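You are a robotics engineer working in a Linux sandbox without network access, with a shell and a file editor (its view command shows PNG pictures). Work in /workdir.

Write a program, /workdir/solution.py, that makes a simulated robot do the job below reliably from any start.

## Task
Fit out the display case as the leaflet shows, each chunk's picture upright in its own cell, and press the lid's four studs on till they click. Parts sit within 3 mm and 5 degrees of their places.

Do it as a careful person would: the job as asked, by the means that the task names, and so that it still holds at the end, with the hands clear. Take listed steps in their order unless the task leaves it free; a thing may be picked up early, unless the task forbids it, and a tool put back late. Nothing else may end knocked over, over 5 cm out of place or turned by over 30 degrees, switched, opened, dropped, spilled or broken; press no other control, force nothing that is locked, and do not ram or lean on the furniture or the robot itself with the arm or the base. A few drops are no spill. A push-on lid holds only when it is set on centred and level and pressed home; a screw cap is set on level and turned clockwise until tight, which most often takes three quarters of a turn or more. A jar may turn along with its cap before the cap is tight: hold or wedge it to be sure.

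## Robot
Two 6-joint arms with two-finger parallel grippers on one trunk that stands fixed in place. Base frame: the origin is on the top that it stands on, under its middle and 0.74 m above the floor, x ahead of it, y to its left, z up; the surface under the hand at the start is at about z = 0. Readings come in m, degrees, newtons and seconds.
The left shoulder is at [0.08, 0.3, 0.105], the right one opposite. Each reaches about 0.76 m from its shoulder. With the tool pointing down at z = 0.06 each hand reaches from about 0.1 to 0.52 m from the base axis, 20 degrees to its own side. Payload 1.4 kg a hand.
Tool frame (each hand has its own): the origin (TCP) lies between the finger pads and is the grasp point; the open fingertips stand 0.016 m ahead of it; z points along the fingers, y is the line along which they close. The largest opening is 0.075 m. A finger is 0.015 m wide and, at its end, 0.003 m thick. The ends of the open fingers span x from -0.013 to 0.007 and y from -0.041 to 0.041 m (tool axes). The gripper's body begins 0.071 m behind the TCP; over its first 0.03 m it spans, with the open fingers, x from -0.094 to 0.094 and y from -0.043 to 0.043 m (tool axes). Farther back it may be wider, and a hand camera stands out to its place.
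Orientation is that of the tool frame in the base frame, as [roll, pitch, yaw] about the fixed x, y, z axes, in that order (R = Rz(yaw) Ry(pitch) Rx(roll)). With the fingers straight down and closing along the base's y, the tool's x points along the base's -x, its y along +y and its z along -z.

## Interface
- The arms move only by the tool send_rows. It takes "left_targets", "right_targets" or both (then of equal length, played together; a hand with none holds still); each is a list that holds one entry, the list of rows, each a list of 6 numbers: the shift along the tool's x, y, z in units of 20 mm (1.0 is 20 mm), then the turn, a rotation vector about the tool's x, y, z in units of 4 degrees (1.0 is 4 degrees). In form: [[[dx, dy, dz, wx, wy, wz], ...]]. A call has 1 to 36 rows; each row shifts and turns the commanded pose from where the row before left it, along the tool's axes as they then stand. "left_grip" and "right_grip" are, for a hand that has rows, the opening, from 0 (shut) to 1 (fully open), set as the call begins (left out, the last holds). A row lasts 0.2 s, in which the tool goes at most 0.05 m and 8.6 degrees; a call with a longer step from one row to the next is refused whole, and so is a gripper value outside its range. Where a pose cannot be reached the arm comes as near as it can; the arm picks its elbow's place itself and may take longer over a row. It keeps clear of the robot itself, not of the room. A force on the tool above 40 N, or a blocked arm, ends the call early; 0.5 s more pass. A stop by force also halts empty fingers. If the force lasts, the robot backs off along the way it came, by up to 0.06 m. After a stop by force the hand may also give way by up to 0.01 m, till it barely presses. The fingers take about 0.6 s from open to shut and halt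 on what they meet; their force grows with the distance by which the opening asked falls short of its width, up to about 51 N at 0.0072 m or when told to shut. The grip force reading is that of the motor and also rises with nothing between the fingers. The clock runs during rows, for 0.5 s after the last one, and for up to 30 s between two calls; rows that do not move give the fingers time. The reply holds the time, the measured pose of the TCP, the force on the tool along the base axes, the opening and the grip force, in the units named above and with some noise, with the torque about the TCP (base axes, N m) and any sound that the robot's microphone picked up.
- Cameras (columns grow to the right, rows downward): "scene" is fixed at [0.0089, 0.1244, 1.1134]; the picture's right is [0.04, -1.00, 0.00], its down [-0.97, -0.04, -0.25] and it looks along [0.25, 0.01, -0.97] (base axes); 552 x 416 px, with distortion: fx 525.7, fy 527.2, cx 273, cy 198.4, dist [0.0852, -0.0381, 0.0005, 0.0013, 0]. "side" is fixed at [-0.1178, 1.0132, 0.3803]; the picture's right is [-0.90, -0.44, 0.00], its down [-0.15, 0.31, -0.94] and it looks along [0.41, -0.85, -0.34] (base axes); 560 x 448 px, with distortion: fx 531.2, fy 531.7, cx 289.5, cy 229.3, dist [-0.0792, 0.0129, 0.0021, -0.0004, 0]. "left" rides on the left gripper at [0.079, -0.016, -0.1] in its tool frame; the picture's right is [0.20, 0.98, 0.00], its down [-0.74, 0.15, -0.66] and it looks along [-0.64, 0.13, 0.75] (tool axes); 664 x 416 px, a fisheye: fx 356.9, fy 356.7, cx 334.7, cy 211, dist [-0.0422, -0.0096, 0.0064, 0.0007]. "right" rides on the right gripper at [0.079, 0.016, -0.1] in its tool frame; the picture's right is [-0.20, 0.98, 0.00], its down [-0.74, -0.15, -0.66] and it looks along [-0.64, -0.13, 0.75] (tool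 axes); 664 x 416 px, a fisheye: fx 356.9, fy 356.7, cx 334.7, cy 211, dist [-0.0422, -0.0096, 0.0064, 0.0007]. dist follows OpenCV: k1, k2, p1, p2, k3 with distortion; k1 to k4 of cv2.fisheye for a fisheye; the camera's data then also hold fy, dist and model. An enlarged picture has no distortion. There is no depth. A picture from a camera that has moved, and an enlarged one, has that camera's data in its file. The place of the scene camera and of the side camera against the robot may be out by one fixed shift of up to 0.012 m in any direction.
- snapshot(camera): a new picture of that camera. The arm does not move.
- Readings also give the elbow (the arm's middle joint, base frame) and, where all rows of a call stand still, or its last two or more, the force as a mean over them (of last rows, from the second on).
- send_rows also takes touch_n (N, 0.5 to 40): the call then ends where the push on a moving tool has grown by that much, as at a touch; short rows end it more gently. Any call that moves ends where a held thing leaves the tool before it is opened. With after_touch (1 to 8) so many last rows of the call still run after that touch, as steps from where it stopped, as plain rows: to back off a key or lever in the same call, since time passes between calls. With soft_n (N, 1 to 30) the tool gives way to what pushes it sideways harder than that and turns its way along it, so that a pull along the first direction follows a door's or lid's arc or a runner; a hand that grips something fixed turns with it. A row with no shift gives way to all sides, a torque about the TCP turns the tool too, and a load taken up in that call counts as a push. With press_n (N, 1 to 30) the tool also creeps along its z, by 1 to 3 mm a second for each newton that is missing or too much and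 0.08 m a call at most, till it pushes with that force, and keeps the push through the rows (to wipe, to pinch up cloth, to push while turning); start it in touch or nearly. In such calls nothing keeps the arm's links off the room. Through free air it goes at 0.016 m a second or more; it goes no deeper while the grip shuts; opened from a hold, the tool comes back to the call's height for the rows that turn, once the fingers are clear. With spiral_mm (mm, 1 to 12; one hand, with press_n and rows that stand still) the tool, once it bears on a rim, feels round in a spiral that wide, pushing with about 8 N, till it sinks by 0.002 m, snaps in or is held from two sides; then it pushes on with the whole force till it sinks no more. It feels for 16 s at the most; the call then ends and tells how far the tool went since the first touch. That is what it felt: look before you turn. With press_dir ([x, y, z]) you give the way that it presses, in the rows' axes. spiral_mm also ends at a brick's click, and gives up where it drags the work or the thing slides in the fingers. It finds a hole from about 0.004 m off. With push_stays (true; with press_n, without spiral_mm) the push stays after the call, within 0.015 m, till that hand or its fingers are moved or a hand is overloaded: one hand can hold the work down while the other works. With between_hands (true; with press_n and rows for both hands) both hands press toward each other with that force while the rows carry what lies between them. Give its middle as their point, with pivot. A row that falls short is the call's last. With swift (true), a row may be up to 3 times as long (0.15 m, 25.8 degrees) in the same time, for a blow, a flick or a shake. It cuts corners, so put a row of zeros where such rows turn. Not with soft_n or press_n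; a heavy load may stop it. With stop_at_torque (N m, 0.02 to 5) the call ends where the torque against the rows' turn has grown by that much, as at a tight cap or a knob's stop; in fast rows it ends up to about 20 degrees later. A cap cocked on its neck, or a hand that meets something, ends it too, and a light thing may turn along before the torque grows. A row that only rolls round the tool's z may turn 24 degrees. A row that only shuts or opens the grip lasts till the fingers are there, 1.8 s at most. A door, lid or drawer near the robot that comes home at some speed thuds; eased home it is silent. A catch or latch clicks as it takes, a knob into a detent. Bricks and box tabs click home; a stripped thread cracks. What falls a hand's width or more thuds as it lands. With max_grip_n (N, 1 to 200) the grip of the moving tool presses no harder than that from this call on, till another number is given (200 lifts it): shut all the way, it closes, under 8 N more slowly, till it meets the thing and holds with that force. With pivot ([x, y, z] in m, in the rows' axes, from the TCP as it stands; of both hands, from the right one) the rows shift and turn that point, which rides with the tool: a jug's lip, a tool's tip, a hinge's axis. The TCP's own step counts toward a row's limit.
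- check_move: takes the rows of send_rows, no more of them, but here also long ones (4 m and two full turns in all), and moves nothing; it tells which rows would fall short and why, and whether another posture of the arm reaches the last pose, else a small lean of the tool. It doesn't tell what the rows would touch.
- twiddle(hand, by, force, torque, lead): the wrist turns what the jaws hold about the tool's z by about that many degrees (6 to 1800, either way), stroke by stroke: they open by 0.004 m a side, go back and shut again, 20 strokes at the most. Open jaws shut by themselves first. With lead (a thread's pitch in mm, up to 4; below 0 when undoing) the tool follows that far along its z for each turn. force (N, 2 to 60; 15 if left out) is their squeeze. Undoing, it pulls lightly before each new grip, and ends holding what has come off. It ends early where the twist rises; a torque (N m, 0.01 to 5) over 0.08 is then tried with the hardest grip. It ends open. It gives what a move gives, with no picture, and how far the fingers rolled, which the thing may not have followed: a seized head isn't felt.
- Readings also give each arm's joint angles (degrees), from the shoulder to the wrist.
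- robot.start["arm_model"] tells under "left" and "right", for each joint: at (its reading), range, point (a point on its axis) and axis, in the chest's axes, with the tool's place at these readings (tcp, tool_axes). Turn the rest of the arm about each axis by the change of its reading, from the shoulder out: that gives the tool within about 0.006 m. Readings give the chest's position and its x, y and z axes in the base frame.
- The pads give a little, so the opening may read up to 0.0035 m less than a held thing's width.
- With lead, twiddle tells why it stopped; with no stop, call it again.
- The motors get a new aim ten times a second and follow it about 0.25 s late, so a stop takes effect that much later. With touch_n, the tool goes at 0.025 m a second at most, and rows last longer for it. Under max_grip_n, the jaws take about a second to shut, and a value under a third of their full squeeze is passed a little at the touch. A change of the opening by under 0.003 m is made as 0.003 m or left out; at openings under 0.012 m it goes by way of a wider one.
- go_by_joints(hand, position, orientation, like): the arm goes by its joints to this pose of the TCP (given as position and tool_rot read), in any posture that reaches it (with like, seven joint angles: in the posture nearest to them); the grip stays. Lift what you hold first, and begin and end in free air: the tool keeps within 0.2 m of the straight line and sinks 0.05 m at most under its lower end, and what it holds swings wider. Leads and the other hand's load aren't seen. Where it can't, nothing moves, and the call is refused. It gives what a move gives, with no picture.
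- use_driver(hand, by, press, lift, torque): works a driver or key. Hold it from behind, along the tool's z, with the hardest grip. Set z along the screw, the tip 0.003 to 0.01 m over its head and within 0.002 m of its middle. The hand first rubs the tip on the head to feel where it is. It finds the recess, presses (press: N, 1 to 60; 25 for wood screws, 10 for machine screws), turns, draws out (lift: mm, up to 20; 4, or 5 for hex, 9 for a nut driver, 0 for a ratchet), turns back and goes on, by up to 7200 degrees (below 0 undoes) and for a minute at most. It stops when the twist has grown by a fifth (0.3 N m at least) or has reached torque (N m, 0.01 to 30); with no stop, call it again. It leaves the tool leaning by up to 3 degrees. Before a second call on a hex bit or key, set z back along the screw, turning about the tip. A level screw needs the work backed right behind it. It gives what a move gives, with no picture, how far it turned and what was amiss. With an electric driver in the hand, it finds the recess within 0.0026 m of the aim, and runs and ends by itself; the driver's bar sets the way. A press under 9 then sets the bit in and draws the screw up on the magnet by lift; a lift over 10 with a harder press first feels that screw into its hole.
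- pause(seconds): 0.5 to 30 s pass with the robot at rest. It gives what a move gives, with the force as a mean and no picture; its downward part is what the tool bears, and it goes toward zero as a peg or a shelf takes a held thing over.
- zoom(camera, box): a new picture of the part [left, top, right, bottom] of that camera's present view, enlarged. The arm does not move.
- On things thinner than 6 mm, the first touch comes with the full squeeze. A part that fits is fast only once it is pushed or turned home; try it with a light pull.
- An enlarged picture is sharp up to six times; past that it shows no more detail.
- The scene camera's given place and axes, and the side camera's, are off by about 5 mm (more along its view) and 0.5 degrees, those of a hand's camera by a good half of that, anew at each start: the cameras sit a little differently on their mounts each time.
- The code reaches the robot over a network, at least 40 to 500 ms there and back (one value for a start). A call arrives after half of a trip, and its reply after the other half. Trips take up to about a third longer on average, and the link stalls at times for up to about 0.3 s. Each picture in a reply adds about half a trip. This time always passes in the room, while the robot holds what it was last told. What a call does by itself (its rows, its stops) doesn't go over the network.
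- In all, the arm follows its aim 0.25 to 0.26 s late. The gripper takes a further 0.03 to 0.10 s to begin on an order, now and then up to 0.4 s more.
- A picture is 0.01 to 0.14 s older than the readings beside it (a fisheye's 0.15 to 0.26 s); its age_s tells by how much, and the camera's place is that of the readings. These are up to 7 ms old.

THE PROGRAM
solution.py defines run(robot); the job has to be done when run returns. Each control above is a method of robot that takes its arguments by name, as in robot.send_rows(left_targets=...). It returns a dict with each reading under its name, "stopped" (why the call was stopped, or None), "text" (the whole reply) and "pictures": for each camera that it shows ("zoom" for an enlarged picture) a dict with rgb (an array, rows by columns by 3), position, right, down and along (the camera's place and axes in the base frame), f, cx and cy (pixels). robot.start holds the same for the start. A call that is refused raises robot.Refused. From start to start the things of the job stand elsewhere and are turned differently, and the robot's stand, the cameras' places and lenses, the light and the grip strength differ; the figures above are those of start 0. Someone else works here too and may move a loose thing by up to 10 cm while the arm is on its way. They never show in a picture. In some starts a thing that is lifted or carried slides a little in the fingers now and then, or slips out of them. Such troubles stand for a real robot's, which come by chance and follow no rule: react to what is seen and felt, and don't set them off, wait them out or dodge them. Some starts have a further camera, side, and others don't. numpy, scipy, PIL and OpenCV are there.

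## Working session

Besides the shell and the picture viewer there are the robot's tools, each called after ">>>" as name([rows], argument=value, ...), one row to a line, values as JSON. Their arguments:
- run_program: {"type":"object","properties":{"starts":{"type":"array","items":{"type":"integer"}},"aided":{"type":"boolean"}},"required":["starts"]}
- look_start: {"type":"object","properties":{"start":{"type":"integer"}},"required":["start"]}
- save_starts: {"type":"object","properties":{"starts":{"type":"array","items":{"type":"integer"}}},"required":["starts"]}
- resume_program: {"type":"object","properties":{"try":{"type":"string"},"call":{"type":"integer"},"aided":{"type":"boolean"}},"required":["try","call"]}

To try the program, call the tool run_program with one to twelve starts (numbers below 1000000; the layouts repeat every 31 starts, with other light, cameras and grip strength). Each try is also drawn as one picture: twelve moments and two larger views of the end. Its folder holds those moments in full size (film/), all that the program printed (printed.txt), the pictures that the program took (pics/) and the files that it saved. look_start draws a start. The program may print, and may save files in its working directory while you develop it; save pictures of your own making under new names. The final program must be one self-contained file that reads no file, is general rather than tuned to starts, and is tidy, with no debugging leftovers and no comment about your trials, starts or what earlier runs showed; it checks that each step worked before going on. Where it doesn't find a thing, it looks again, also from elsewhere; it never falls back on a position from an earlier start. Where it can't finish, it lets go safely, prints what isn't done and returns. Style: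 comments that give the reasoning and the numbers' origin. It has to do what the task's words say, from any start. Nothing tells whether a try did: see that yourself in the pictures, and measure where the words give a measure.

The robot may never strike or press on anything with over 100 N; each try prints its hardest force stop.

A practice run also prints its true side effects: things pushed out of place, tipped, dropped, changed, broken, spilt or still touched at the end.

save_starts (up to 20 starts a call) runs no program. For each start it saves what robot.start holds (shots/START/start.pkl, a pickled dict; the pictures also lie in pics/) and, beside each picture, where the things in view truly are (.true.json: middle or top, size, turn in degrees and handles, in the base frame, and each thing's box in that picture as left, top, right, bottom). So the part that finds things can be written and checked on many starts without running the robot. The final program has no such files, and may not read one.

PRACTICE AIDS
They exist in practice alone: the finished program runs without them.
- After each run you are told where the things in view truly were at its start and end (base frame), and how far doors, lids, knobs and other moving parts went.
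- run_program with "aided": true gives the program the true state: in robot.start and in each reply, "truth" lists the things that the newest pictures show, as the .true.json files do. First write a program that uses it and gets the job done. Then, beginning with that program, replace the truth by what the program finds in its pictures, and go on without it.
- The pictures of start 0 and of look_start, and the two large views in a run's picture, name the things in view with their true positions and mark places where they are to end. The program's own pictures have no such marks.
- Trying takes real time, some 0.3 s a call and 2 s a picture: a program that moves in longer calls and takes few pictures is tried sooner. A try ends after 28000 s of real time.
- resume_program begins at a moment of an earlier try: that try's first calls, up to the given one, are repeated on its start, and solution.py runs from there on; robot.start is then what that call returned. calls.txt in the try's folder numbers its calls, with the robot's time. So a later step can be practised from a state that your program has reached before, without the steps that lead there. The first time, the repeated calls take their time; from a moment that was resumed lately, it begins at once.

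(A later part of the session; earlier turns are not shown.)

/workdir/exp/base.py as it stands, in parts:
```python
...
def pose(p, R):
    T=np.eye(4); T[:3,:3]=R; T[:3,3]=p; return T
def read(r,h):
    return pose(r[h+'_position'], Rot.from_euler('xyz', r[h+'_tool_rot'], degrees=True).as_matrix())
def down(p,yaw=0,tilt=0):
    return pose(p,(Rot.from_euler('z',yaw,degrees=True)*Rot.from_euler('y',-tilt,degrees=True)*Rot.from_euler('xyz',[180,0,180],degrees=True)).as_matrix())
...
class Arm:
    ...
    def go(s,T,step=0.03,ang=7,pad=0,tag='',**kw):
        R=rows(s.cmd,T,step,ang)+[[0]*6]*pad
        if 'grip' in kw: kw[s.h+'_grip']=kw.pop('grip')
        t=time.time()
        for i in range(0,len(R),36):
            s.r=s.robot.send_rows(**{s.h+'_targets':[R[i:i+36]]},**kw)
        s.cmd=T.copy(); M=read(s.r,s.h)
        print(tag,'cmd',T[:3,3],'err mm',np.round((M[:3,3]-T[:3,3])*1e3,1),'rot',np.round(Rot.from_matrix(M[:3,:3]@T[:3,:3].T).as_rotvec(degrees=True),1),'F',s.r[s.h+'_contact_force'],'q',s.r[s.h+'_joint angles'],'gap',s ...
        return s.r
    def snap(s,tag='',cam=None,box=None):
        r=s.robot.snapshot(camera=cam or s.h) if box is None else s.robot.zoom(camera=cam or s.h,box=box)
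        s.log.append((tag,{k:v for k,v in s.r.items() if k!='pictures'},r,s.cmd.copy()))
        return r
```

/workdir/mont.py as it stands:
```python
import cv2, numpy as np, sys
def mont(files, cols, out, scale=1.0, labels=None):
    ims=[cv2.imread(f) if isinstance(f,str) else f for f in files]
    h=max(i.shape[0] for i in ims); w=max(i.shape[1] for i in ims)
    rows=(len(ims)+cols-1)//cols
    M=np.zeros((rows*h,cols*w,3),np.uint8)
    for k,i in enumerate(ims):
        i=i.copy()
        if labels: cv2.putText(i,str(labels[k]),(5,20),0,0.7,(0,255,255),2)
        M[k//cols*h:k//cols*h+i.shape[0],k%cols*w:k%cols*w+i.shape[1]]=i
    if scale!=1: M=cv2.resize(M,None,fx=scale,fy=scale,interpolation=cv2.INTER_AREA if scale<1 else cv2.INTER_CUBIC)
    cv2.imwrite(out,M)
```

View /workdir/v/a.png

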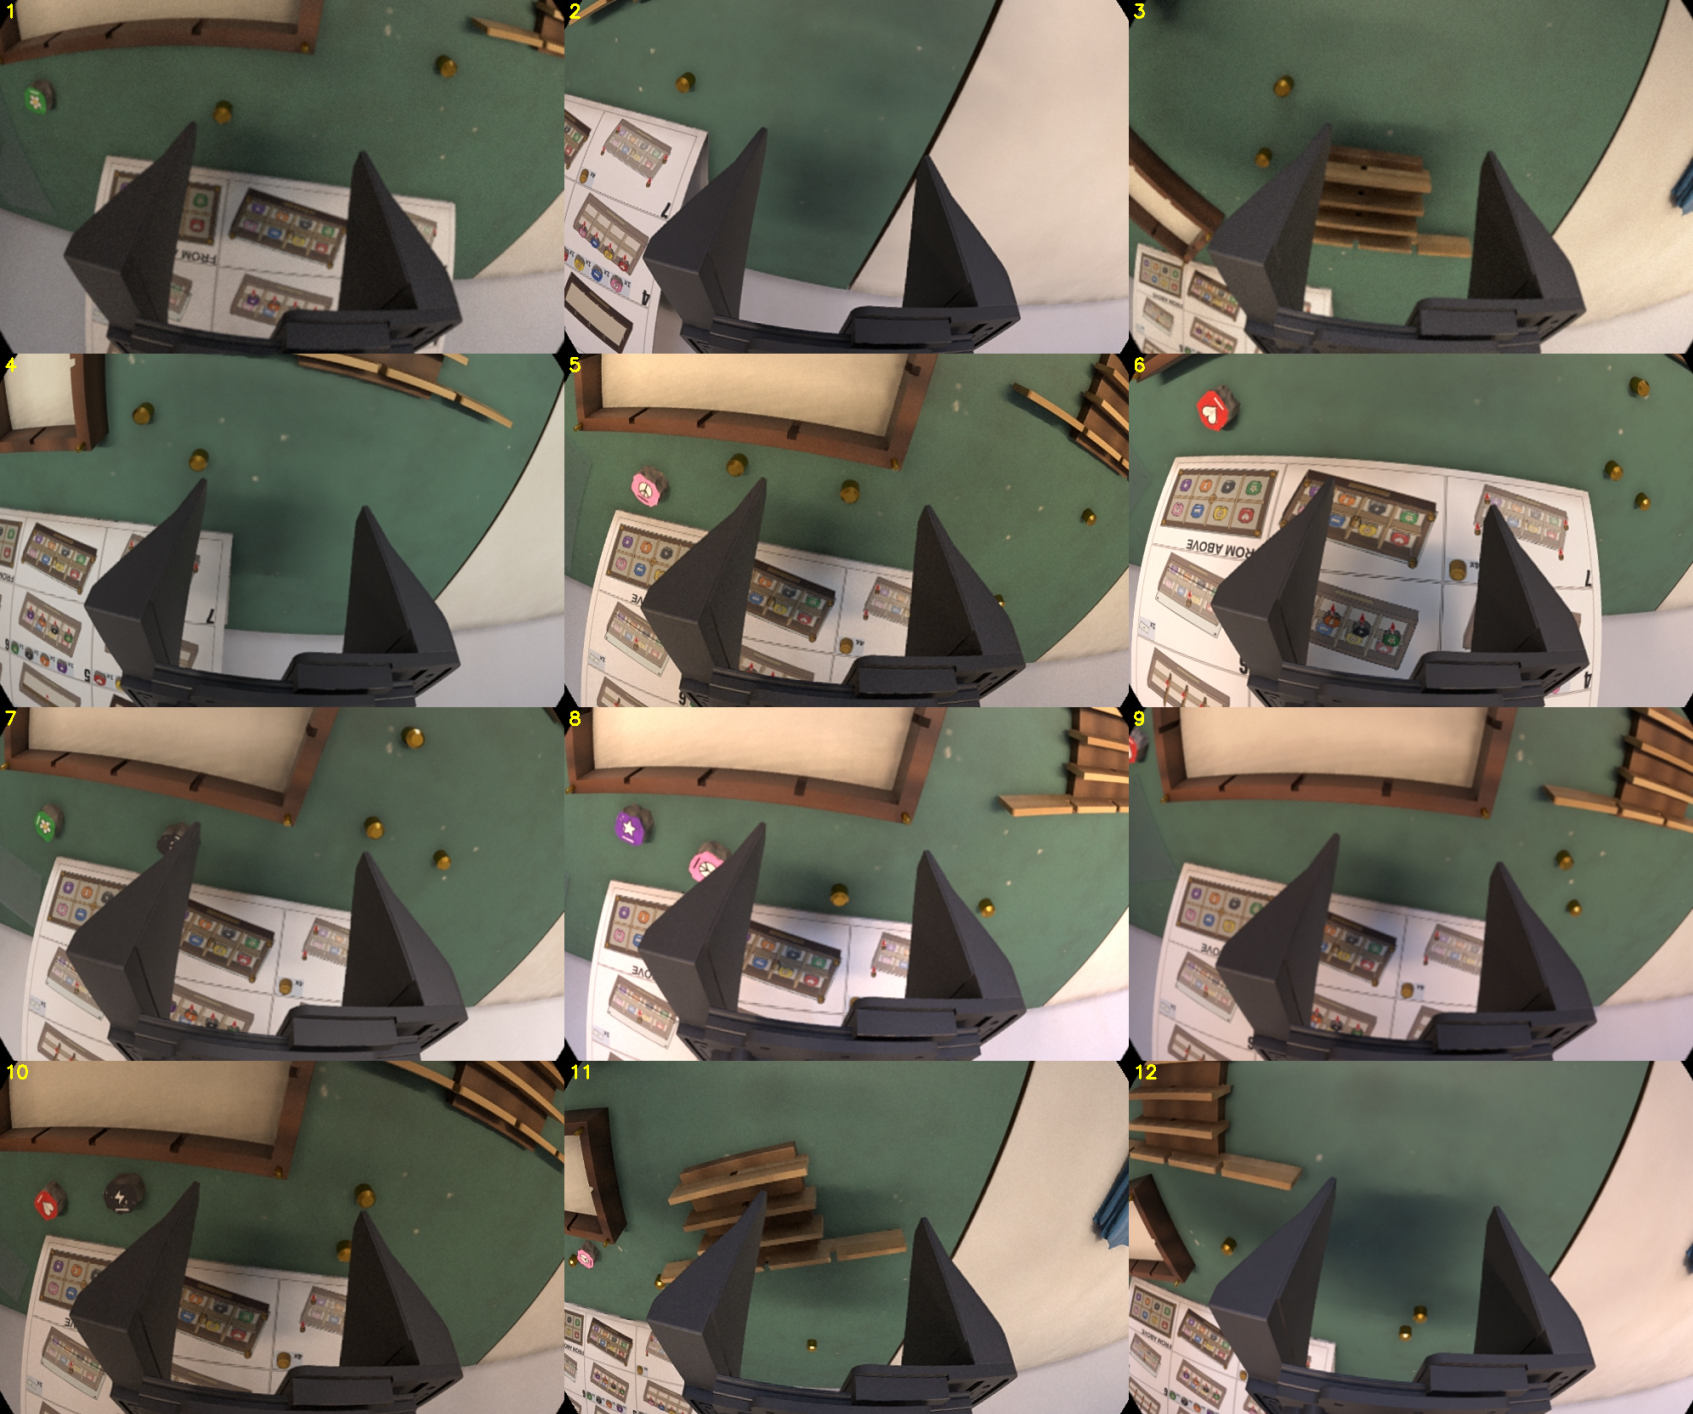

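```bash
cd /workdir && cat >> exp/base.py <<'E'
import cv2
def cam_pose(p):
    R=np.c_[p['right'],p['down'],p['along']]; U,_,V=np.linalg.svd(R); return pose(p['position'],U@V)
def proj_cam(p,X):
    X=np.asarray(X,float); x,y,z=X[...,0],X[...,1],X[...,2]
    m=p.get('model')
    if m=='fisheye':
        r=np.hypot(x,y)+1e-12; t=np.arctan2(r,z); k=p['dist']; t2=t*t
        s=t*(1+t2*(k[0]+t2*(k[1]+t2*(k[2]+t2*k[3]))))/r; a,b=x*s,y*s
    else:
        a,b=x/z,y/z
        if m=='radial':
            k=p['dist']; r2=a*a+b*b; s=1+r2*(k[0]+r2*(k[1]+r2*k[4]))
            a,b=a*s+2*k[2]*a*b+k[3]*(r2+2*a*a), b*s+k[2]*(r2+2*b*b)+2*k[3]*a*b
    return np.stack([p['f']*a+p['cx'],p.get('fy',p['f'])*b+p['cy']],-1)
def proj(p,X):
    T=cam_pose(p); return proj_cam(p,(np.asarray(X,float)-T[:3,3])@T[:3,:3])
def boxof(p,c,size,yaw=0):
    P=np.array([[x,y,z] for x in(-.5,.5) for y in(-.5,.5) for z in(-.5,.5)])*size
    uv=proj(p,Rot.from_euler('z',yaw,degrees=True).apply(P)+c); H,W=p['rgb'].shape[:2]
    b=[int(max(0,uv[:,0].min()-3)),int(max(0,uv[:,1].min()-3)),int(min(W,uv[:,0].max()+4)),int(min(H,uv[:,1].max()+4))]
    return b if b[2]>b[0]+4 and b[3]>b[1]+4 else None
E
cat exp/base.py > solution.py; cat >> solution.py <<'E'
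def run(robot):
    a=Arm(robot,'left'); b=Arm(robot,'right'); S=robot.start; tr=S['truth']
    a.go(down([0.14,0.52,0.15],70)); b.go(down([0.22,-0.42,0.15],-35))
    for cam in ['scene','side']:
        a.snap('all',cam)
        for t in tr:
            if cam=='side' and 'chunk' in t['name']: continue
            sz=np.array(t['size'])+0.01
            if 'chunk' in t['name'] or 'stud' in t['name']: sz=np.array([.08,.08,.02])
            bx=boxof(S['pictures'][cam],t['centre'],sz,t['yaw'] if sz[0]>.1 else 0)
            if bx: a.snap(t['name'],cam,bx)
    c=[t for t in tr if t['name']=='display case'][0]['centre']
    for (dx,dy,z,yaw,tilt,g) in [(0,0,.14,0,0,1),(0,0,.14,0,0,.5),(0,0,.14,0,0,0),(0,0,.14,-45,0,1),(0,0,.14,-90,0,1),(0,0,.14,-125,0,1),(0,0,.08,-90,0,1),(0,.06,.08,-90,0,.2),(0,-.06,.08,-90,0,1),(0,0,.08,0,0,1),(-.03,.1,.08,0,0,1),(-.03,-.1,.08,0,0,1),(0,0,.14,45,0,1),(0,0,.14,75,0,1),(0,0,.08,75,0,1),(-.06,0,.14,0,0,1),(-.06,0,.2,0,15,1),(-.03,0,.12,0,-10,1)]:
        a.go(down([c[0]+dx,c[1]+dy,z],yaw,tilt),grip=g,pad=2); a.snap('hand')
        if z==.14 and dx==0:
            for cam in ['side']:
                T=read(a.r,'left'); bx=boxof(S['pictures'][cam],T[:3,3]+[0,0,.1],np.array([.18,.18,.3]))
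                if bx: a.snap('gripper',cam,bx)
                bx=boxof(S['pictures'][cam],T[:3,3]+[0,0,.03],np.array([.1,.1,.1]))
                if bx: a.snap('fingers',cam,bx)
    a.snap('handzoom',box=[200,80,460,260])
    pickle.dump((S,a.log),open('log.pkl','wb'))
E
```

```text
(no output)
```

>>> run_program(starts=[18,21,29], aided=true)

```text
start 18: the program ran to its end; ended at 52 s after 81 calls; force stops 0; side effects: none; picture: runs/006_start18/film.png
truly, at the start (base frame, m): display case middle [0.336, 0.169, 0.024], turned 91.0 degrees; long divider middle [0.483, 0.53, 0.019], turned -98.0 degrees; short divider middle [0.388, 0.544, 0.019], turned -98.0 degrees; short divider middle [0.42, 0.539, 0.019], turned -98.0 degrees; short divider middle [0.451, 0.535, 0.019], turned -98.0 degrees; red painted chunk middle [0.341, -0.033, 0.01], turned 11.0 degrees; yellow painted chunk middle [0.091, 0.099, 0.01], turned -111.0 degrees; blue painted chunk middle [0.183, -0.132, 0.01], turned 156.0 degrees; pink painted chunk middle [0.472, 0.3, 0.01], turned -165.0 degrees; green painted chunk middle [0.158, -0.268, 0.01], turned 157.0 degrees; black painted chunk middle [0.173, 0.081, 0.01], turned 136.0 degrees; orange painted chunk middle [0.127, -0.06, 0.01], turned -119.0 degrees; purple painted chunk middle [0.18, 0.209, 0.01], turned 114.0 degrees; clear lid middle [0.565, -0.148, 0.012], turned -15.0 degrees; press stud middle [0.354, 0.442, 0.008], turned 70.0 degrees; press stud middle [0.32, 0.521, 0.008], turned 106.0 degrees
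truly, at the end (base frame, m): display case middle [0.336, 0.169, 0.024], turned 91.0 degrees; long divider middle [0.483, 0.53, 0.019], turned -98.0 degrees; short divider middle [0.388, 0.544, 0.019], turned -98.0 degrees; short divider middle [0.42, 0.539, 0.019], turned -98.0 degrees; short divider middle [0.451, 0.535, 0.019], turned -98.0 degrees; red painted chunk middle [0.341, -0.033, 0.01], turned 11.0 degrees; yellow painted chunk middle [0.091, 0.099, 0.01], turned -111.0 degrees; blue painted chunk middle [0.183, -0.132, 0.01], turned 156.0 degrees; pink painted chunk middle [0.472, 0.3, 0.01], turned -165.0 degrees; green painted chunk middle [0.158, -0.268, 0.01], turned 157.0 degrees; black painted chunk middle [0.173, 0.081, 0.01], turned 136.0 degrees; orange painted chunk middle [0.127, -0.06, 0.01], turned -119.0 degrees; purple painted chunk middle [0.18, 0.209, 0.01], turned 114.0 degrees; clear lid middle [0.565, -0.148, 0.012], turned -15.0 degrees; press stud middle [0.354, 0.442, 0.008], turned 70.0 degrees; press stud middle [0.32, 0.521, 0.008], turned 106.0 degrees
8 None t 13.6
 cmd [0.336 0.169 0.14 ] err mm [-1.6 -1.5 -0.6] rot [-0.2  0.3  0. ] F [0.1, -0.7, 0.5] q [22.5, 16.4, 0.0, 82.6, 81.3, 89.7, 22.5] gap 0.0 None t 15.3
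 cmd [0.336 0.169 0.14 ] err mm [-2.1 -1.4 -0.9] rot [-0.   0.4  0.1] F [1.3, -0.5, -0.9] q [28.1, 16.8, 0.0, 82.1, 81.5, 89.7, -16.8] gap 0.075 None t 18.1
 cmd [0.336 0.169 0.14 ] err mm [-2.7 -0.5 -0.8] rot [0.1 0.4 0. ] F [-0.9, 0.5, -0.4] q [32.6, 12.0, 0.0, 88.1, 80.4, 89.8, -57.3] gap 0.075 None t 20.9
 cmd [0.336 0.169 0.14 ] err mm [-2.2 -0.3 -0.6] rot [-0.   0.3 -0.3] F [0.1, 0.5, -1.0] q [33.9, 6.2, 0.0, 94.8, 79.3, 89.8, -91.5] gap 0.075 None t 23.6
 cmd [0.336 0.169 0.08 ] err mm [-3.  -1.7  1.3] rot [ 0.   0.3 -0.7] F [-1.2, -0.7, 1.0] q [32.9, 12.5, 0.0, 100.7, 67.1, 89.8, -57.8] gap 0.075 None t 26.2
 cmd [0.336 0.229 0.08 ] err mm [-3.2 -2.8 -1. ] rot [ 0.1  0.2 -0.1] F [0.4, -1.0, 0.2] q [23.3, 6.6, 0.0, 108.1, 65.5, 90.0, -66.7] gap 0.0153 None t 27.7
 cmd [0.336 0.109 0.08 ] err mm [-2.  -0.3  0.8] rot [-0.2  0.1 -0.9] F [-1.0, 0.7, -0.7] q [40.6, 19.9, 0.0, 91.1, 68.9, 89.8, -50.3] gap 0.075 None t 29.6
 cmd [0.336 0.169 0.08 ] err mm [-2.4 -1.2 -0.4] rot [ 0.1  0.4 -0.7] F [-1.1, 0.6, -0.1] q [22.7, 16.8, 0.0, 95.7, 67.9, 89.9, 22.0] gap 0.075 None t 33.3
 cmd [0.306 0.269 0.08 ] err mm [-4.  -0.6 -0.4] rot [ 0.2  0.6 -0.1] F [1.2, 0.9, -1.1] q [6.4, 4.9, 0.0, 109.9, 65.8, 90.1, 6.2] gap 0.075 None t 35.3
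 cmd [0.306 0.069 0.08 ] err mm [-4.  -0.3  0.5] rot [-0.2  0.2 -0.6] F [-1.0, 1.4, -0.2] q [38.9, 21.7, 0.0, 88.8, 69.5, 89.8, 38.3] gap 0.075 None t 37.8
 cmd [0.336 0.169 0.14 ] err mm [-1.8 -2.3 -0.9] rot [-0.1  0.2 -0.7] F [-0.7, 0.2, -1.0] q [18.5, 11.2, 0.0, 89.1, 79.9, 89.9, 62.8] gap 0.075 None t 40.3
 cmd [0.336 0.169 0.14 ] err mm [-1.5 -1.8 -0.6] rot [ 0.   0.5 -0.9] F [2.7, -2.0, 0.5] q [17.5, 6.6, 0.0, 94.4, 79.5, 89.9, 91.6] gap 0.075 None t 42.7
 cmd [0.336 0.169 0.08 ] err mm [-3.6 -1.1  0.4] rot [-0.   0.3 -0.8] F [0.2, 0.6, 1.1] q [17.5, 6.9, 0.0, 107.5, 65.9, 89.9, 91.7] gap 0.075 None t 44.7
 cmd [0.276 0.169 0.14 ] err mm [-1.6 -2.  -0.5] rot [ 0.   0.3 -0.2] F [0.1, -0.4, -0.7] q [27.2, 4.3, 0.0, 96.8, 79.1, 89.9, 27.0] gap 0.075 None t 48.0
 cmd [0.276 0.169 0.2  ] err mm [-0.1 -1.3  0. ] rot [-0.5  0.4 -0.5] F [0.8, -0.2, 0.5] q [31.1, -5.2, 0.0, 91.3, 81.0, 96.9, 29.9] gap 0.075 None t 49.7
 cmd [0.306 0.169 0.12 ] err mm [-2.1 -1.7 -1. ] rot [ 0.1 -0.3 -0. ] F [-2.1, 0.3, -0.9] q [22.9, 17.9, 0.0, 87.5, 83.5, 86.4, 22.6] gap 0.075 None t 51.6

start 21: the program ran to its end; ended at 52 s after 81 calls; force stops 0; side effects: none; picture: runs/006_start21/film.png
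truly, at the start (base frame, m): display case middle [0.35, 0.204, 0.024], turned -92.0 degrees; long divider middle [0.393, 0.543, 0.019], turned -88.0 degrees; short divider middle [0.297, 0.539, 0.019], turned -88.0 degrees; short divider middle [0.329, 0.54, 0.019], turned -88.0 degrees; short divider middle [0.361, 0.542, 0.019], turned -88.0 degrees; red painted chunk middle [0.172, -0.129, 0.01], turned -131.0 degrees; yellow painted chunk middle [0.142, 0.211, 0.01], turned -62.0 degrees; blue painted chunk middle [0.288, -0.194, 0.01], turned -143.0 degrees; pink painted chunk middle [0.105, 0.088, 0.01], turned -15.0 degrees; green painted chunk middle [0.455, 0.019, 0.01], turned 158.0 degrees; black painted chunk middle [0.358, -0.122, 0.01], turned -55.0 degrees; orange painted chunk middle [0.293, -0.019, 0.01], turned -67.0 degrees; purple painted chunk middle [0.231, 0.253, 0.01], turned -163.0 degrees; clear lid middle [0.528, -0.184, 0.012], turned -114.0 degrees; press stud middle [0.197, 0.352, 0.008], turned -89.0 degrees; press stud middle [0.457, 0.424, 0.008], turned 108.0 degrees
truly, at the end (base frame, m): display case middle [0.35, 0.204, 0.024], turned -92.0 degrees; long divider middle [0.393, 0.543, 0.019], turned -88.0 degrees; short divider middle [0.297, 0.539, 0.019], turned -88.0 degrees; short divider middle [0.329, 0.54, 0.019], turned -88.0 degrees; short divider middle [0.361, 0.542, 0.019], turned -88.0 degrees; red painted chunk middle [0.172, -0.129, 0.01], turned -131.0 degrees; yellow painted chunk middle [0.142, 0.211, 0.01], turned -62.0 degrees; blue painted chunk middle [0.288, -0.194, 0.01], turned -143.0 degrees; pink painted chunk middle [0.105, 0.088, 0.01], turned -15.0 degrees; green painted chunk middle [0.455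, 0.019, 0.01], turned 158.0 degrees; black painted chunk middle [0.358, -0.122, 0.01], turned -55.0 degrees; orange painted chunk middle [0.293, -0.019, 0.01], turned -67.0 degrees; purple painted chunk middle [0.231, 0.253, 0.01], turned -163.0 degrees; clear lid middle [0.528, -0.184, 0.012], turned -114.0 degrees; press stud middle [0.197, 0.352, 0.008], turned -89.0 degrees; press stud middle [0.457, 0.424, 0.008], turned 108.0 degrees
.5
 cmd [0.35  0.204 0.14 ] err mm [-3.5 -1.6 -1.4] rot [-0.2  0.2  0. ] F [-2.0, 1.0, -0.6] q [16.3, 16.2, 0.0, 83.0, 80.9, 89.8, 16.3] gap 0.0 None t 15.3
 cmd [0.35  0.204 0.14 ] err mm [-3.7 -1.5 -1.9] rot [0.1 0.5 0.1] F [0.9, -0.1, -0.7] q [22.0, 16.1, 0.0, 83.2, 81.2, 89.9, -22.9] gap 0.0748 None t 18.1
 cmd [0.35  0.204 0.14 ] err mm [-3.4 -0.4 -1.8] rot [-0.1  0.5 -0. ] F [1.3, -0.7, -0.4] q [26.0, 10.7, 0.0, 89.9, 79.8, 89.8, -64.1] gap 0.0748 None t 20.8
 cmd [0.35  0.204 0.14 ] err mm [-3.1 -1.1 -2.6] rot [ 0.2  0.5 -0.1] F [1.4, -0.6, 1.2] q [27.0, 5.1, 0.0, 96.4, 79.0, 90.0, -98.1] gap 0.0748 None t 23.4
 cmd [0.35  0.204 0.08 ] err mm [-3.2 -1.6 -1.4] rot [-0.1  0.2 -0.7] F [1.4, 1.2, 1.0] q [26.2, 11.3, 0.0, 102.7, 66.2, 89.8, -64.5] gap 0.0748 None t 26.1
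 cmd [0.35  0.264 0.08 ] err mm [-2.1 -0.8 -2.3] rot [0.3 0.7 0. ] F [1.2, -0.2, 0.4] q [15.7, 7.6, 0.0, 107.4, 65.8, 90.0, -74.3] gap 0.015 None t 27.8
 cmd [0.35  0.144 0.08 ] err mm [-2.9 -0.9 -2.2] rot [-0.3  0.3 -0.6] F [-1.3, 2.2, -0.9] q [34.8, 17.9, 0.0, 94.5, 67.7, 89.6, -55.8] gap 0.0748 None t 29.9
 cmd [0.35  0.204 0.08 ] err mm [-3.7  0.3 -3.1] rot [ 0.2  0.8 -0.8] F [1.8, -0.7, 0.4] q [16.3, 17.3, 0.0, 95.8, 67.8, 90.0, 15.5] gap 0.0748 None t 33.6
 cmd [0.32  0.304 0.08 ] err mm [-3.5 -0.3 -2.5] rot [ 0.4  0.9 -0.2] F [0.9, -0.5, -0.1] q [-0.5, 8.1, 0.0, 107.0, 65.8, 90.4, -0.7] gap 0.0748 None t 35.6
 cmd [0.32  0.104 0.08 ] err mm [-2.6 -2.7  0.6] rot [-0.3  0.2 -0.7] F [-1.3, 1.0, -1.0] q [33.3, 20.2, 0.0, 90.9, 68.9, 89.6, 32.6] gap 0.0748 None t 38.1
 cmd [0.35  0.204 0.14 ] err mm [-3.8 -1.3 -2.3] rot [ 0.1  0.3 -0.7] F [1.2, -0.4, 1.2] q [11.9, 11.8, 0.0, 88.6, 79.9, 90.1, 56.2] gap 0.0748 None t 40.6
 cmd [0.35  0.204 0.14 ] err mm [-3.3 -1.5 -2.2] rot [ 0.   0.5 -0.8] F [1.0, -0.6, 1.3] q [10.4, 7.4, 0.0, 93.8, 79.3, 89.9, 84.6] gap 0.0748 None t 43.0
 cmd [0.35  0.204 0.08 ] err mm [-3.8 -1.2 -1.4] rot [-0.   0.3 -0.7] F [-0.2, -0.4, 0.6] q [10.4, 8.0, 0.0, 106.6, 65.7, 89.9, 84.6] gap 0.0748 None t 45.0
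 cmd [0.29  0.204 0.14 ] err mm [-2.3 -0.5 -1.8] rot [-0.2  0.4  0. ] F [0.5, -0.2, -0.2] q [19.4, 3.8, 0.0, 97.7, 78.8, 89.7, 19.4] gap 0.0748 None t 48.3
 cmd [0.29  0.204 0.2  ] err mm [-2.4 -1.1 -2.7] rot [-0.2  0.5 -0.6] F [1.3, 0.4, -0.6] q [22.9, -6.6, 0.0, 93.3, 79.8, 95.2, 21.7] gap 0.0748 None t 50.0
 cmd [0.32  0.204 0.12 ] err mm [-2.5  0.1 -0.5] rot [ 0.  -0.  -0.1] F [-1.3, 0.3, 0.5] q [16.3, 18.4, 0.0, 86.9, 84.2, 87.3, 16.0] gap 0.0748 None t 52.0

start 29: the program ran to its end; ended at 52 s after 81 calls; force stops 0; side effects: none; picture: runs/006_start29/film.png
truly, at the start (base frame, m): display case middle [0.351, 0.208, 0.024], turned -87.0 degrees; long divider middle [0.425, 0.555, 0.019], turned -95.0 degrees; short divider middle [0.329, 0.564, 0.019], turned -95.0 degrees; short divider middle [0.361, 0.561, 0.019], turned -95.0 degrees; short divider middle [0.393, 0.558, 0.019], turned -95.0 degrees; red painted chunk middle [0.451, -0.232, 0.01], turned 151.0 degrees; yellow painted chunk middle [0.215, 0.075, 0.01], turned -155.0 degrees; blue painted chunk middle [0.167, -0.106, 0.01], turned -9.0 degrees; pink painted chunk middle [0.475, 0.151, 0.01], turned 6.0 degrees; green painted chunk middle [0.148, -0.176, 0.01], turned -111.0 degrees; black painted chunk middle [0.205, -0.291, 0.01], turned -19.0 degrees; orange painted chunk middle [0.298, -0.275, 0.01], turned 60.0 degrees; purple painted chunk middle [0.328, -0.077, 0.01], turned -139.0 degrees; clear lid middle [0.556, -0.083, 0.012], turned -10.0 degrees; press stud middle [0.365, 0.444, 0.008], turned 167.0 degrees; press stud middle [0.245, 0.332, 0.008], turned -23.0 degrees
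truly, at the end (base frame, m): display case middle [0.351, 0.208, 0.024], turned -87.0 degrees; long divider middle [0.425, 0.555, 0.019], turned -95.0 degrees; short divider middle [0.329, 0.564, 0.019], turned -95.0 degrees; short divider middle [0.361, 0.561, 0.019], turned -95.0 degrees; short divider middle [0.393, 0.558, 0.019], turned -95.0 degrees; red painted chunk middle [0.451, -0.232, 0.01], turned 151.0 degrees; yellow painted chunk middle [0.215, 0.075, 0.01], turned -155.0 degrees; blue painted chunk middle [0.167, -0.106, 0.01], turned -9.0 degrees; pink painted chunk middle [0.475, 0.151, 0.01], turned 6.0 degrees; green painted chunk middle [0.148, -0.176, 0.01], turned -111.0 degrees; black painted chunk middle [0.205, -0.291, 0.01], turned -19.0 degrees; orange painted chunk middle [0.298, -0.275, 0.01], turned 60.0 degrees; purple painted chunk middle [0.328, -0.077, 0.01], turned -139.0 degrees; clear lid middle [0.556, -0.083, 0.012], turned -10.0 degrees; press stud middle [0.365, 0.444, 0.008], turned 167.0 degrees; press stud middle [0.245, 0.332, 0.008], turned -23.0 degrees
md [0.351 0.208 0.14 ] err mm [-2.2 -1.9 -0.9] rot [ 0.   0.1 -0.3] F [-1.8, 0.3, -0.7] q [15.7, 16.5, 0.0, 82.5, 81.1, 89.9, 15.5] gap 0.0 None t 15.2
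 cmd [0.351 0.208 0.14 ] err mm [-1.9 -1.3 -2.7] rot [-0.   0.6  0.1] F [1.0, -0.4, -0.2] q [21.2, 16.4, 0.0, 83.1, 81.1, 89.8, -23.8] gap 0.0752 None t 18.0
 cmd [0.351 0.208 0.14 ] err mm [-1.9 -0.8 -2.7] rot [ 0.1  0.5 -0.2] F [1.0, -0.1, -0.4] q [25.3, 10.9, 0.0, 89.8, 79.8, 89.9, -64.9] gap 0.0752 None t 20.8
 cmd [0.351 0.208 0.14 ] err mm [-1.5 -1.1 -2.5] rot [0.2 0.6 0.1] F [1.1, -0.9, 0.7] q [26.0, 5.4, 0.0, 96.1, 79.1, 89.9, -99.0] gap 0.0752 None t 23.4
 cmd [0.351 0.208 0.08 ] err mm [-2.5 -0.8 -0.3] rot [ 0.1  0.3 -0.7] F [0.0, 0.3, 0.8] q [25.4, 11.3, 0.0, 102.5, 66.5, 89.9, -65.4] gap 0.0752 None t 26.0
 cmd [0.351 0.268 0.08 ] err mm [-1.3 -0.9 -2.3] rot [ 0.2  0.3 -0.2] F [0.8, -0.4, -0.2] q [14.9, 7.3, 0.0, 107.6, 65.4, 90.1, -75.2] gap 0.0152 None t 27.7
 cmd [0.351 0.148 0.08 ] err mm [-2.1 -0.7 -1.8] rot [-0.2  0.  -0.8] F [-1.3, 0.3, -0.1] q [34.2, 17.5, 0.0, 95.0, 67.5, 89.8, -56.6] gap 0.0744 None t 29.8
 cmd [0.351 0.208 0.08 ] err mm [-1.8  0.1 -1.6] rot [ 0.1  0.3 -0.8] F [2.4, 0.2, 0.4] q [15.6, 17.2, 0.0, 95.4, 67.7, 90.0, 14.8] gap 0.0744 None t 33.6
 cmd [0.321 0.308 0.08 ] err mm [-1.3  0.7 -1.6] rot [ 0.4  0.4 -0.2] F [1.6, -0.5, 0.8] q [-1.4, 8.2, 0.0, 106.5, 65.6, 90.4, -1.6] gap 0.0744 None t 35.5
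 cmd [0.321 0.108 0.08 ] err mm [-2.6 -2.  -0.9] rot [-0.4 -0.1 -0.8] F [-1.6, 1.1, -0.2] q [32.6, 19.6, 0.0, 91.9, 68.2, 89.7, 31.9] gap 0.0744 None t 38.0
 cmd [0.351 0.208 0.14 ] err mm [-1.6 -0.8 -3.4] rot [ 0.3  0.3 -0.9] F [0.4, -0.4, 0.2] q [11.1, 12.4, 0.0, 88.2, 79.8, 90.2, 55.2] gap 0.0744 None t 40.6
 cmd [0.351 0.208 0.14 ] err mm [-1.6 -1.6 -1.4] rot [ 0.2  0.3 -0.8] F [-0.8, -0.6, -0.9] q [9.7, 7.6, 0.0, 93.4, 79.3, 90.1, 83.9] gap 0.0744 None t 43.0
 cmd [0.351 0.208 0.08 ] err mm [-2.  -1.5 -0.3] rot [ 0.2  0.3 -0.7] F [0.0, -0.5, 0.3] q [9.7, 8.4, 0.0, 105.9, 66.0, 90.1, 83.9] gap 0.0744 None t 45.0
 cmd [0.291 0.208 0.14 ] err mm [-0.7 -0.7 -1.6] rot [-0.1  0.2 -0.2] F [-0.4, -0.3, -0.1] q [18.7, 4.0, 0.0, 97.5, 78.7, 89.9, 18.4] gap 0.0744 None t 48.3
 cmd [0.291 0.208 0.2  ] err mm [-0.1 -1.9 -2.2] rot [-0.1  0.4 -0.9] F [-0.5, 0.5, -0.5] q [22.0, -6.3, 0.0, 92.9, 79.7, 95.0, 20.4] gap 0.0744 None t 50.0
 cmd [0.321 0.208 0.12 ] err mm [-1.6  0.1 -1.4] rot [ 0.3 -0.  -0.3] F [-0.1, -0.1, 0.1] q [15.7, 18.7, 0.0, 86.7, 84.3, 87.6, 15.2] gap 0.0744 None t 52.0
```

```bash
cd /workdir; python3 -c "
import pickle
from mont import *
S,L=pickle.load(open('runs/006_start18/log.pkl','rb'))
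g=lambda tags:[list(l[2]['pictures'].values())[0]['rgb'][...,::-1] for l in L if l[0] in tags]
G=g(['gripper','fingers'])
mont([G[i] for i in [0,1,4,5,8,9,10,11,14,15]]+g(['long divider','short divider'])[4:6],4,'v/a.png',0.75)
mont(g(['hand','handzoom'])[1:13],3,'v/b.png',0.85)
"
```

```text
(no output)
```

View /workdir/v/a.png

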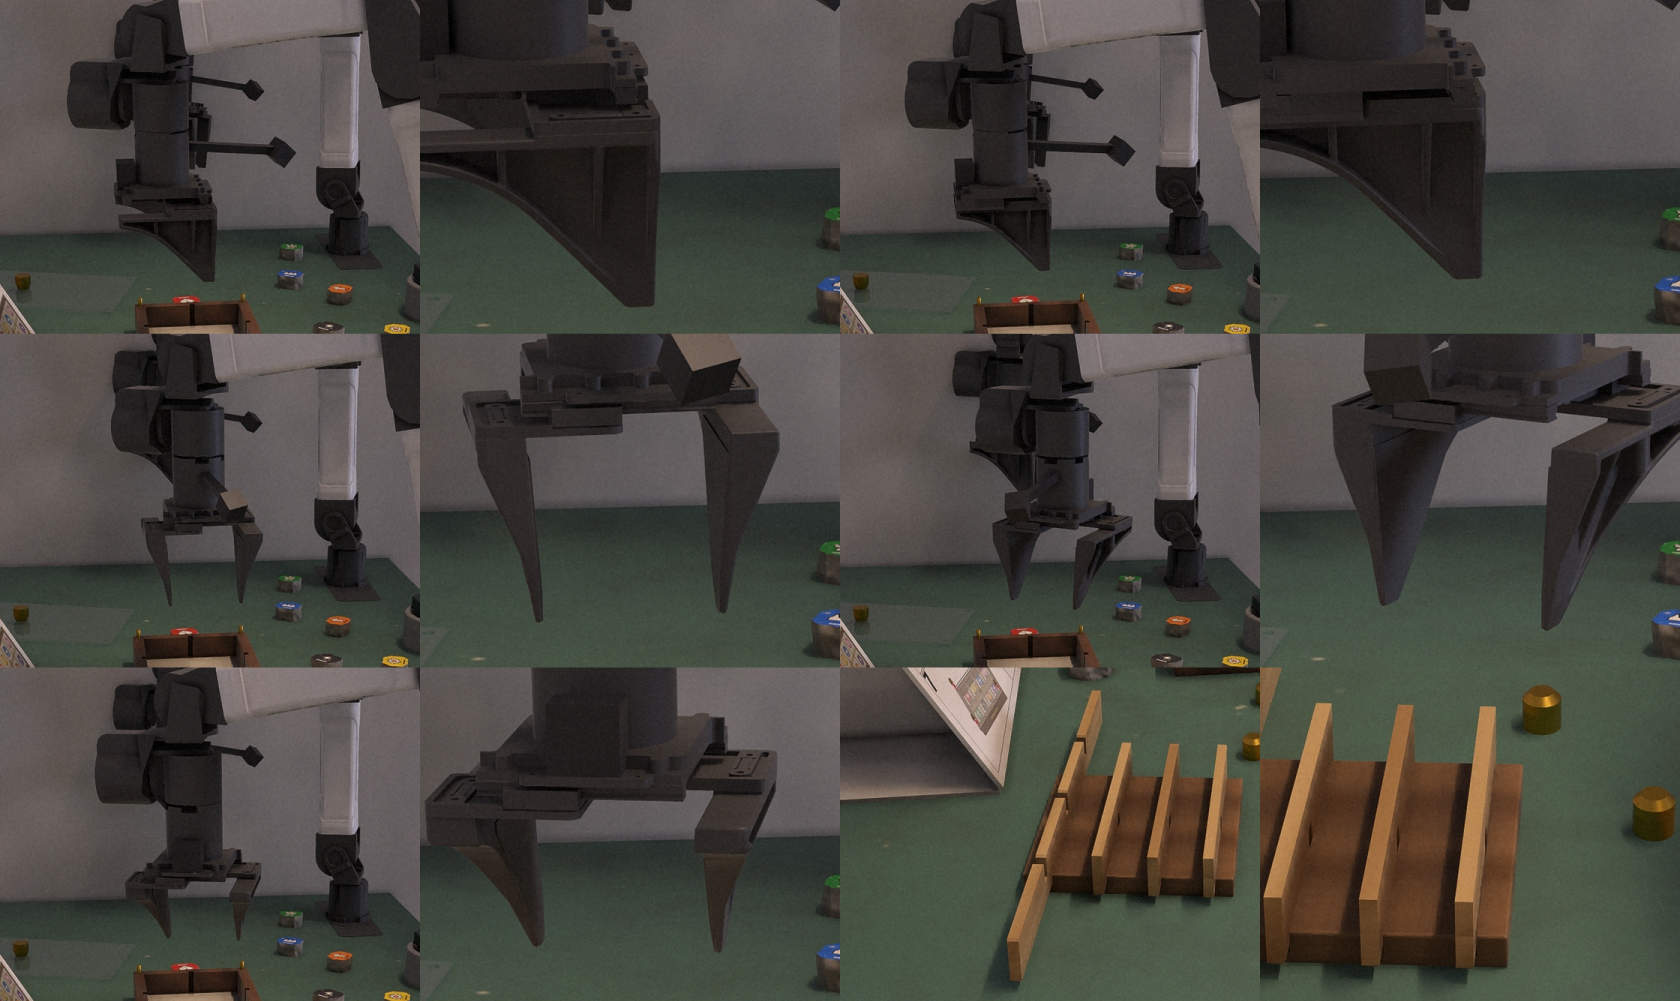

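View /workdir/v/b.png

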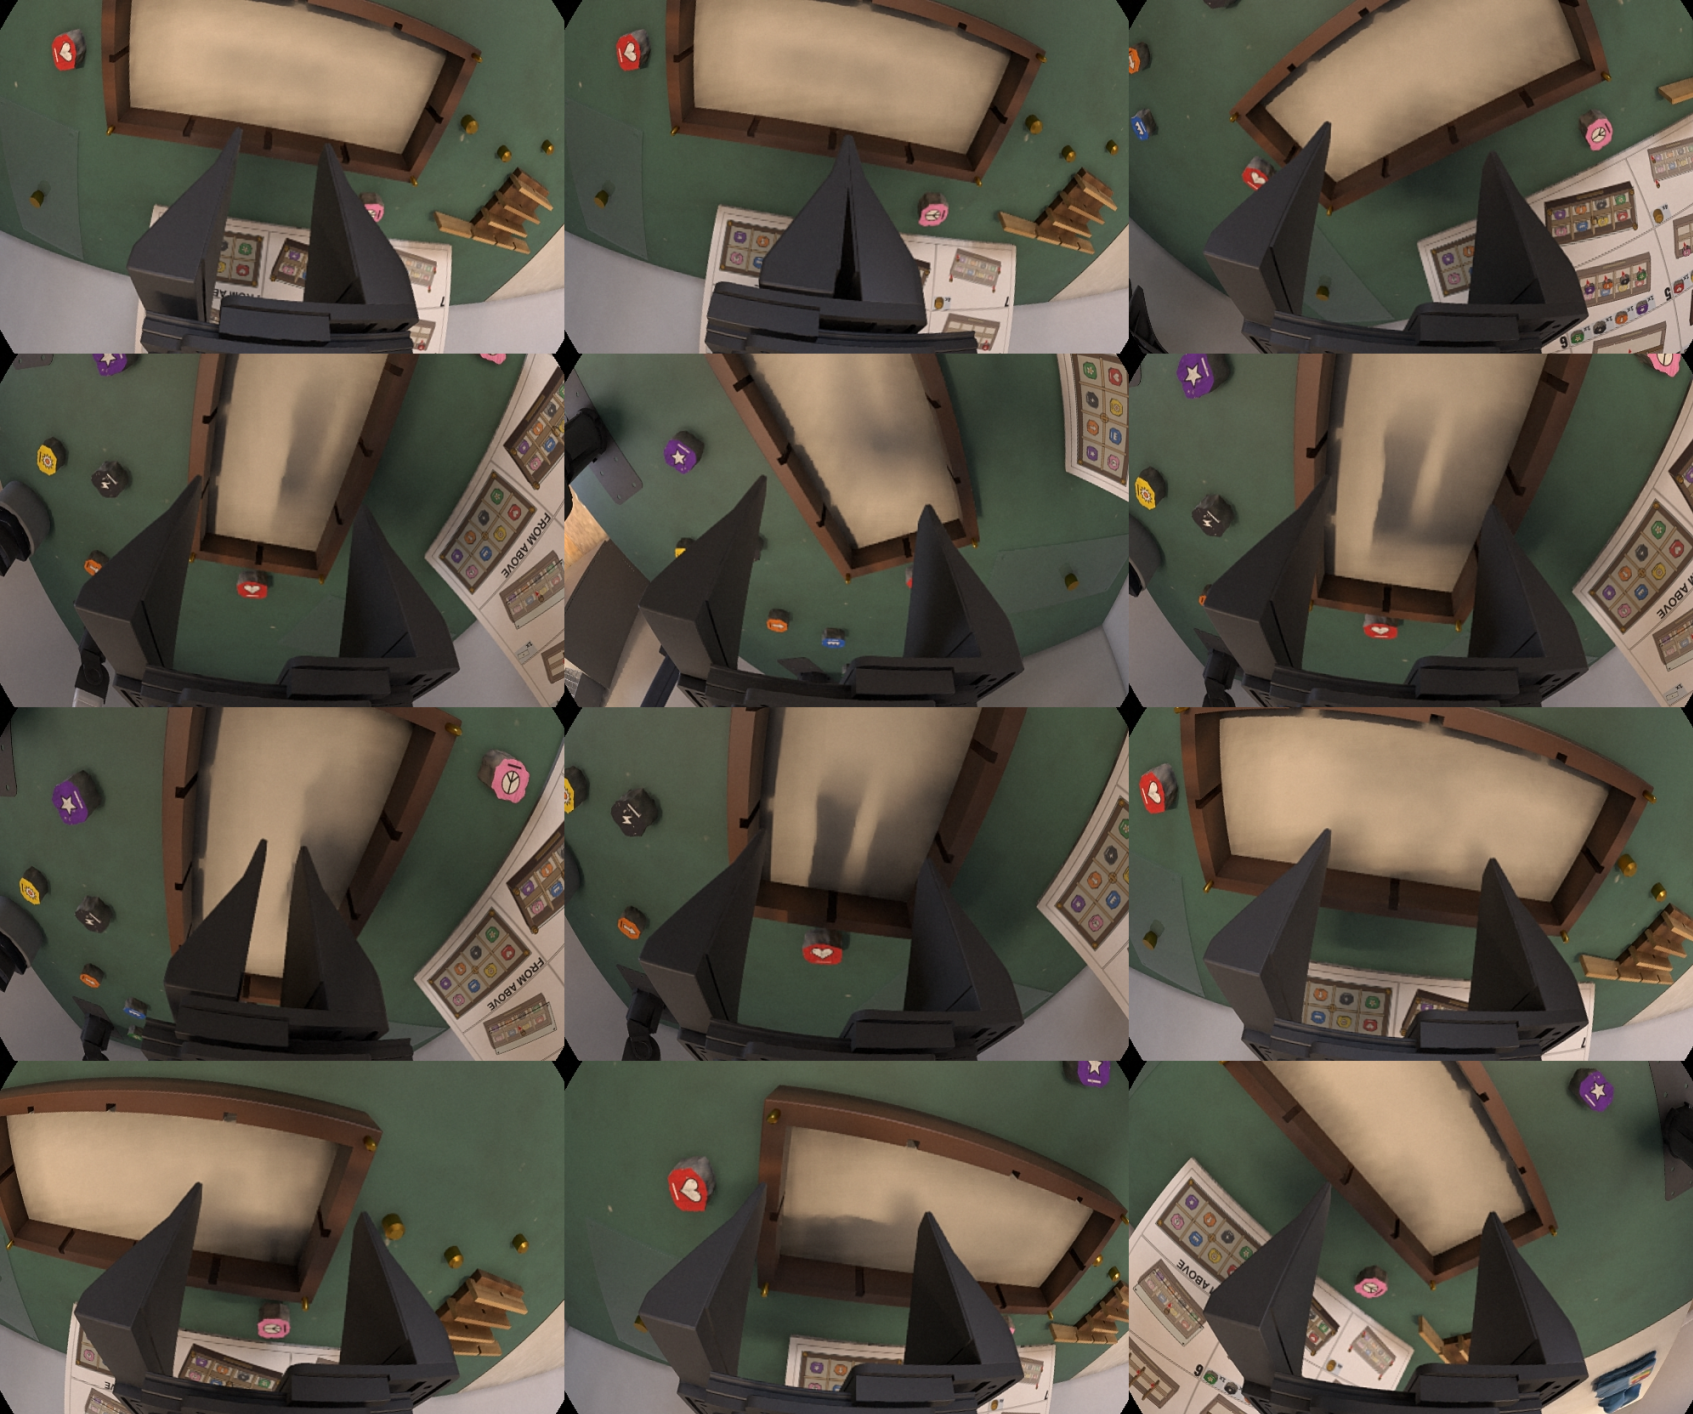

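```bash
cd /workdir && sed -i 's/^        print(tag,/        log(tag,/' exp/base.py && cat >> exp/base.py <<'E'
def log(*a):
    with open('log.txt','a') as f: print(*a,file=f)
def zoom_at(a,X,half,tag):
    p=a.snap('hand')['pictures'][a.h]
    for x in X:
        u,v=proj(p,x); 
        b=[int(max(0,u-half*1.6)),int(max(0,v-half)),int(min(664,u+half*1.6)),int(min(416,v+half))]
        if b[2]-b[0]>20 and b[3]-b[1]>20: a.snap(tag,box=b)
E
cat exp/base.py > solution.py; cat >> solution.py <<'E'
def run(robot):
    a=Arm(robot,'left'); b=Arm(robot,'right'); S=robot.start; tr=S['truth']
    def fr(n):
        t=[t for t in tr if t['name']==n][0]; return lambda P: Rot.from_euler('z',t['yaw'],degrees=True).apply(P)+[t['centre'][0],t['centre'][1],0]
    C=fr('display case'); D=fr('long divider'); L=fr('clear lid'); U=fr('press stud')
    a.go(down([0.3,0.45,0.13],0))
    a.go(down([0.33,0.45,0.05],0),pad=2); zoom_at(a,[U([0,0,.008])],55,'stud')
    a.go(down([0.40,0.50,0.09],0),pad=2); zoom_at(a,[D([0,0,.03]),D([0,-.096,.02])],60,'notch')
    a.go(down([0.34,0.26,0.09],0))
    a.go(down([0.34,0.26,0.065],90),pad=2); zoom_at(a,[C([.136,0,.03]),C([.14,.066,.04]),C([.14,-.066,.04])],55,'slot')
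    a.go(down([0.34,0.35,0.065],90),pad=2); zoom_at(a,[C([.136,0,.03]),C([.14,.066,.04])],55,'slot')
    a.go(down([0.34,0.26,0.09],0))
    a.go(down([0.36,0.17,0.065],0),pad=2); zoom_at(a,[C([0,-.062,.03]),C([0,.062,.036])],55,'slot')
    b.go(down([0.40,-0.17,0.05],0,10),pad=2); zoom_at(b,[L([-.14,.066,0]),L([-.14,-.066,0]),L([0,0,.012])],55,'lid')
    b.go(down([0.55,-0.15,0.07],17,30),pad=2); zoom_at(b,[L([0,0,.012])],55,'lid')
    b.go(down([0.34,-0.1,0.1],17,0),pad=2)
    b.go(down([0.341,-0.033,0.06],45,0),pad=2); zoom_at(b,[[0.341,-0.033,0.015]],75,'chunk')
    pickle.dump((S,a.log+b.log),open('log.pkl','wb'))
E
```

```text
(no output)
```

>>> run_program(starts=[18], aided=true)

```text
start 18: the program ran to its end; ended at 30 s after 34 calls; force stops 0; side effects: none; picture: runs/007_start18/film.png
truly, at the start (base frame, m): display case middle [0.336, 0.169, 0.024], turned 91.0 degrees; long divider middle [0.483, 0.53, 0.019], turned -98.0 degrees; short divider middle [0.388, 0.544, 0.019], turned -98.0 degrees; short divider middle [0.42, 0.539, 0.019], turned -98.0 degrees; short divider middle [0.451, 0.535, 0.019], turned -98.0 degrees; red painted chunk middle [0.341, -0.033, 0.01], turned 11.0 degrees; yellow painted chunk middle [0.091, 0.099, 0.01], turned -111.0 degrees; blue painted chunk middle [0.183, -0.132, 0.01], turned 156.0 degrees; pink painted chunk middle [0.472, 0.3, 0.01], turned -165.0 degrees; green painted chunk middle [0.158, -0.268, 0.01], turned 157.0 degrees; black painted chunk middle [0.173, 0.081, 0.01], turned 136.0 degrees; orange painted chunk middle [0.127, -0.06, 0.01], turned -119.0 degrees; purple painted chunk middle [0.18, 0.209, 0.01], turned 114.0 degrees; clear lid middle [0.565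, -0.148, 0.012], turned -15.0 degrees; press stud middle [0.354, 0.442, 0.008], turned 70.0 degrees; press stud middle [0.32, 0.521, 0.008], turned 106.0 degrees
truly, at the end (base frame, m): display case middle [0.336, 0.169, 0.024], turned 91.0 degrees; long divider middle [0.483, 0.53, 0.019], turned -98.0 degrees; short divider middle [0.388, 0.544, 0.019], turned -98.0 degrees; short divider middle [0.42, 0.539, 0.019], turned -98.0 degrees; short divider middle [0.451, 0.535, 0.019], turned -98.0 degrees; red painted chunk middle [0.341, -0.033, 0.01], turned 11.0 degrees; yellow painted chunk middle [0.091, 0.099, 0.01], turned -111.0 degrees; blue painted chunk middle [0.183, -0.132, 0.01], turned 156.0 degrees; pink painted chunk middle [0.472, 0.3, 0.01], turned -165.0 degrees; green painted chunk middle [0.158, -0.268, 0.01], turned 157.0 degrees; black painted chunk middle [0.173, 0.081, 0.01], turned 136.0 degrees; orange painted chunk middle [0.127, -0.06, 0.01], turned -119.0 degrees; purple painted chunk middle [0.18, 0.209, 0.01], turned 114.0 degrees; clear lid middle [0.565, -0.148, 0.012], turned -15.0 degrees; press stud middle [0.354, 0.442, 0.008], turned 70.0 degrees; press stud middle [0.32, 0.521, 0.008], turned 106.0 degrees
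```

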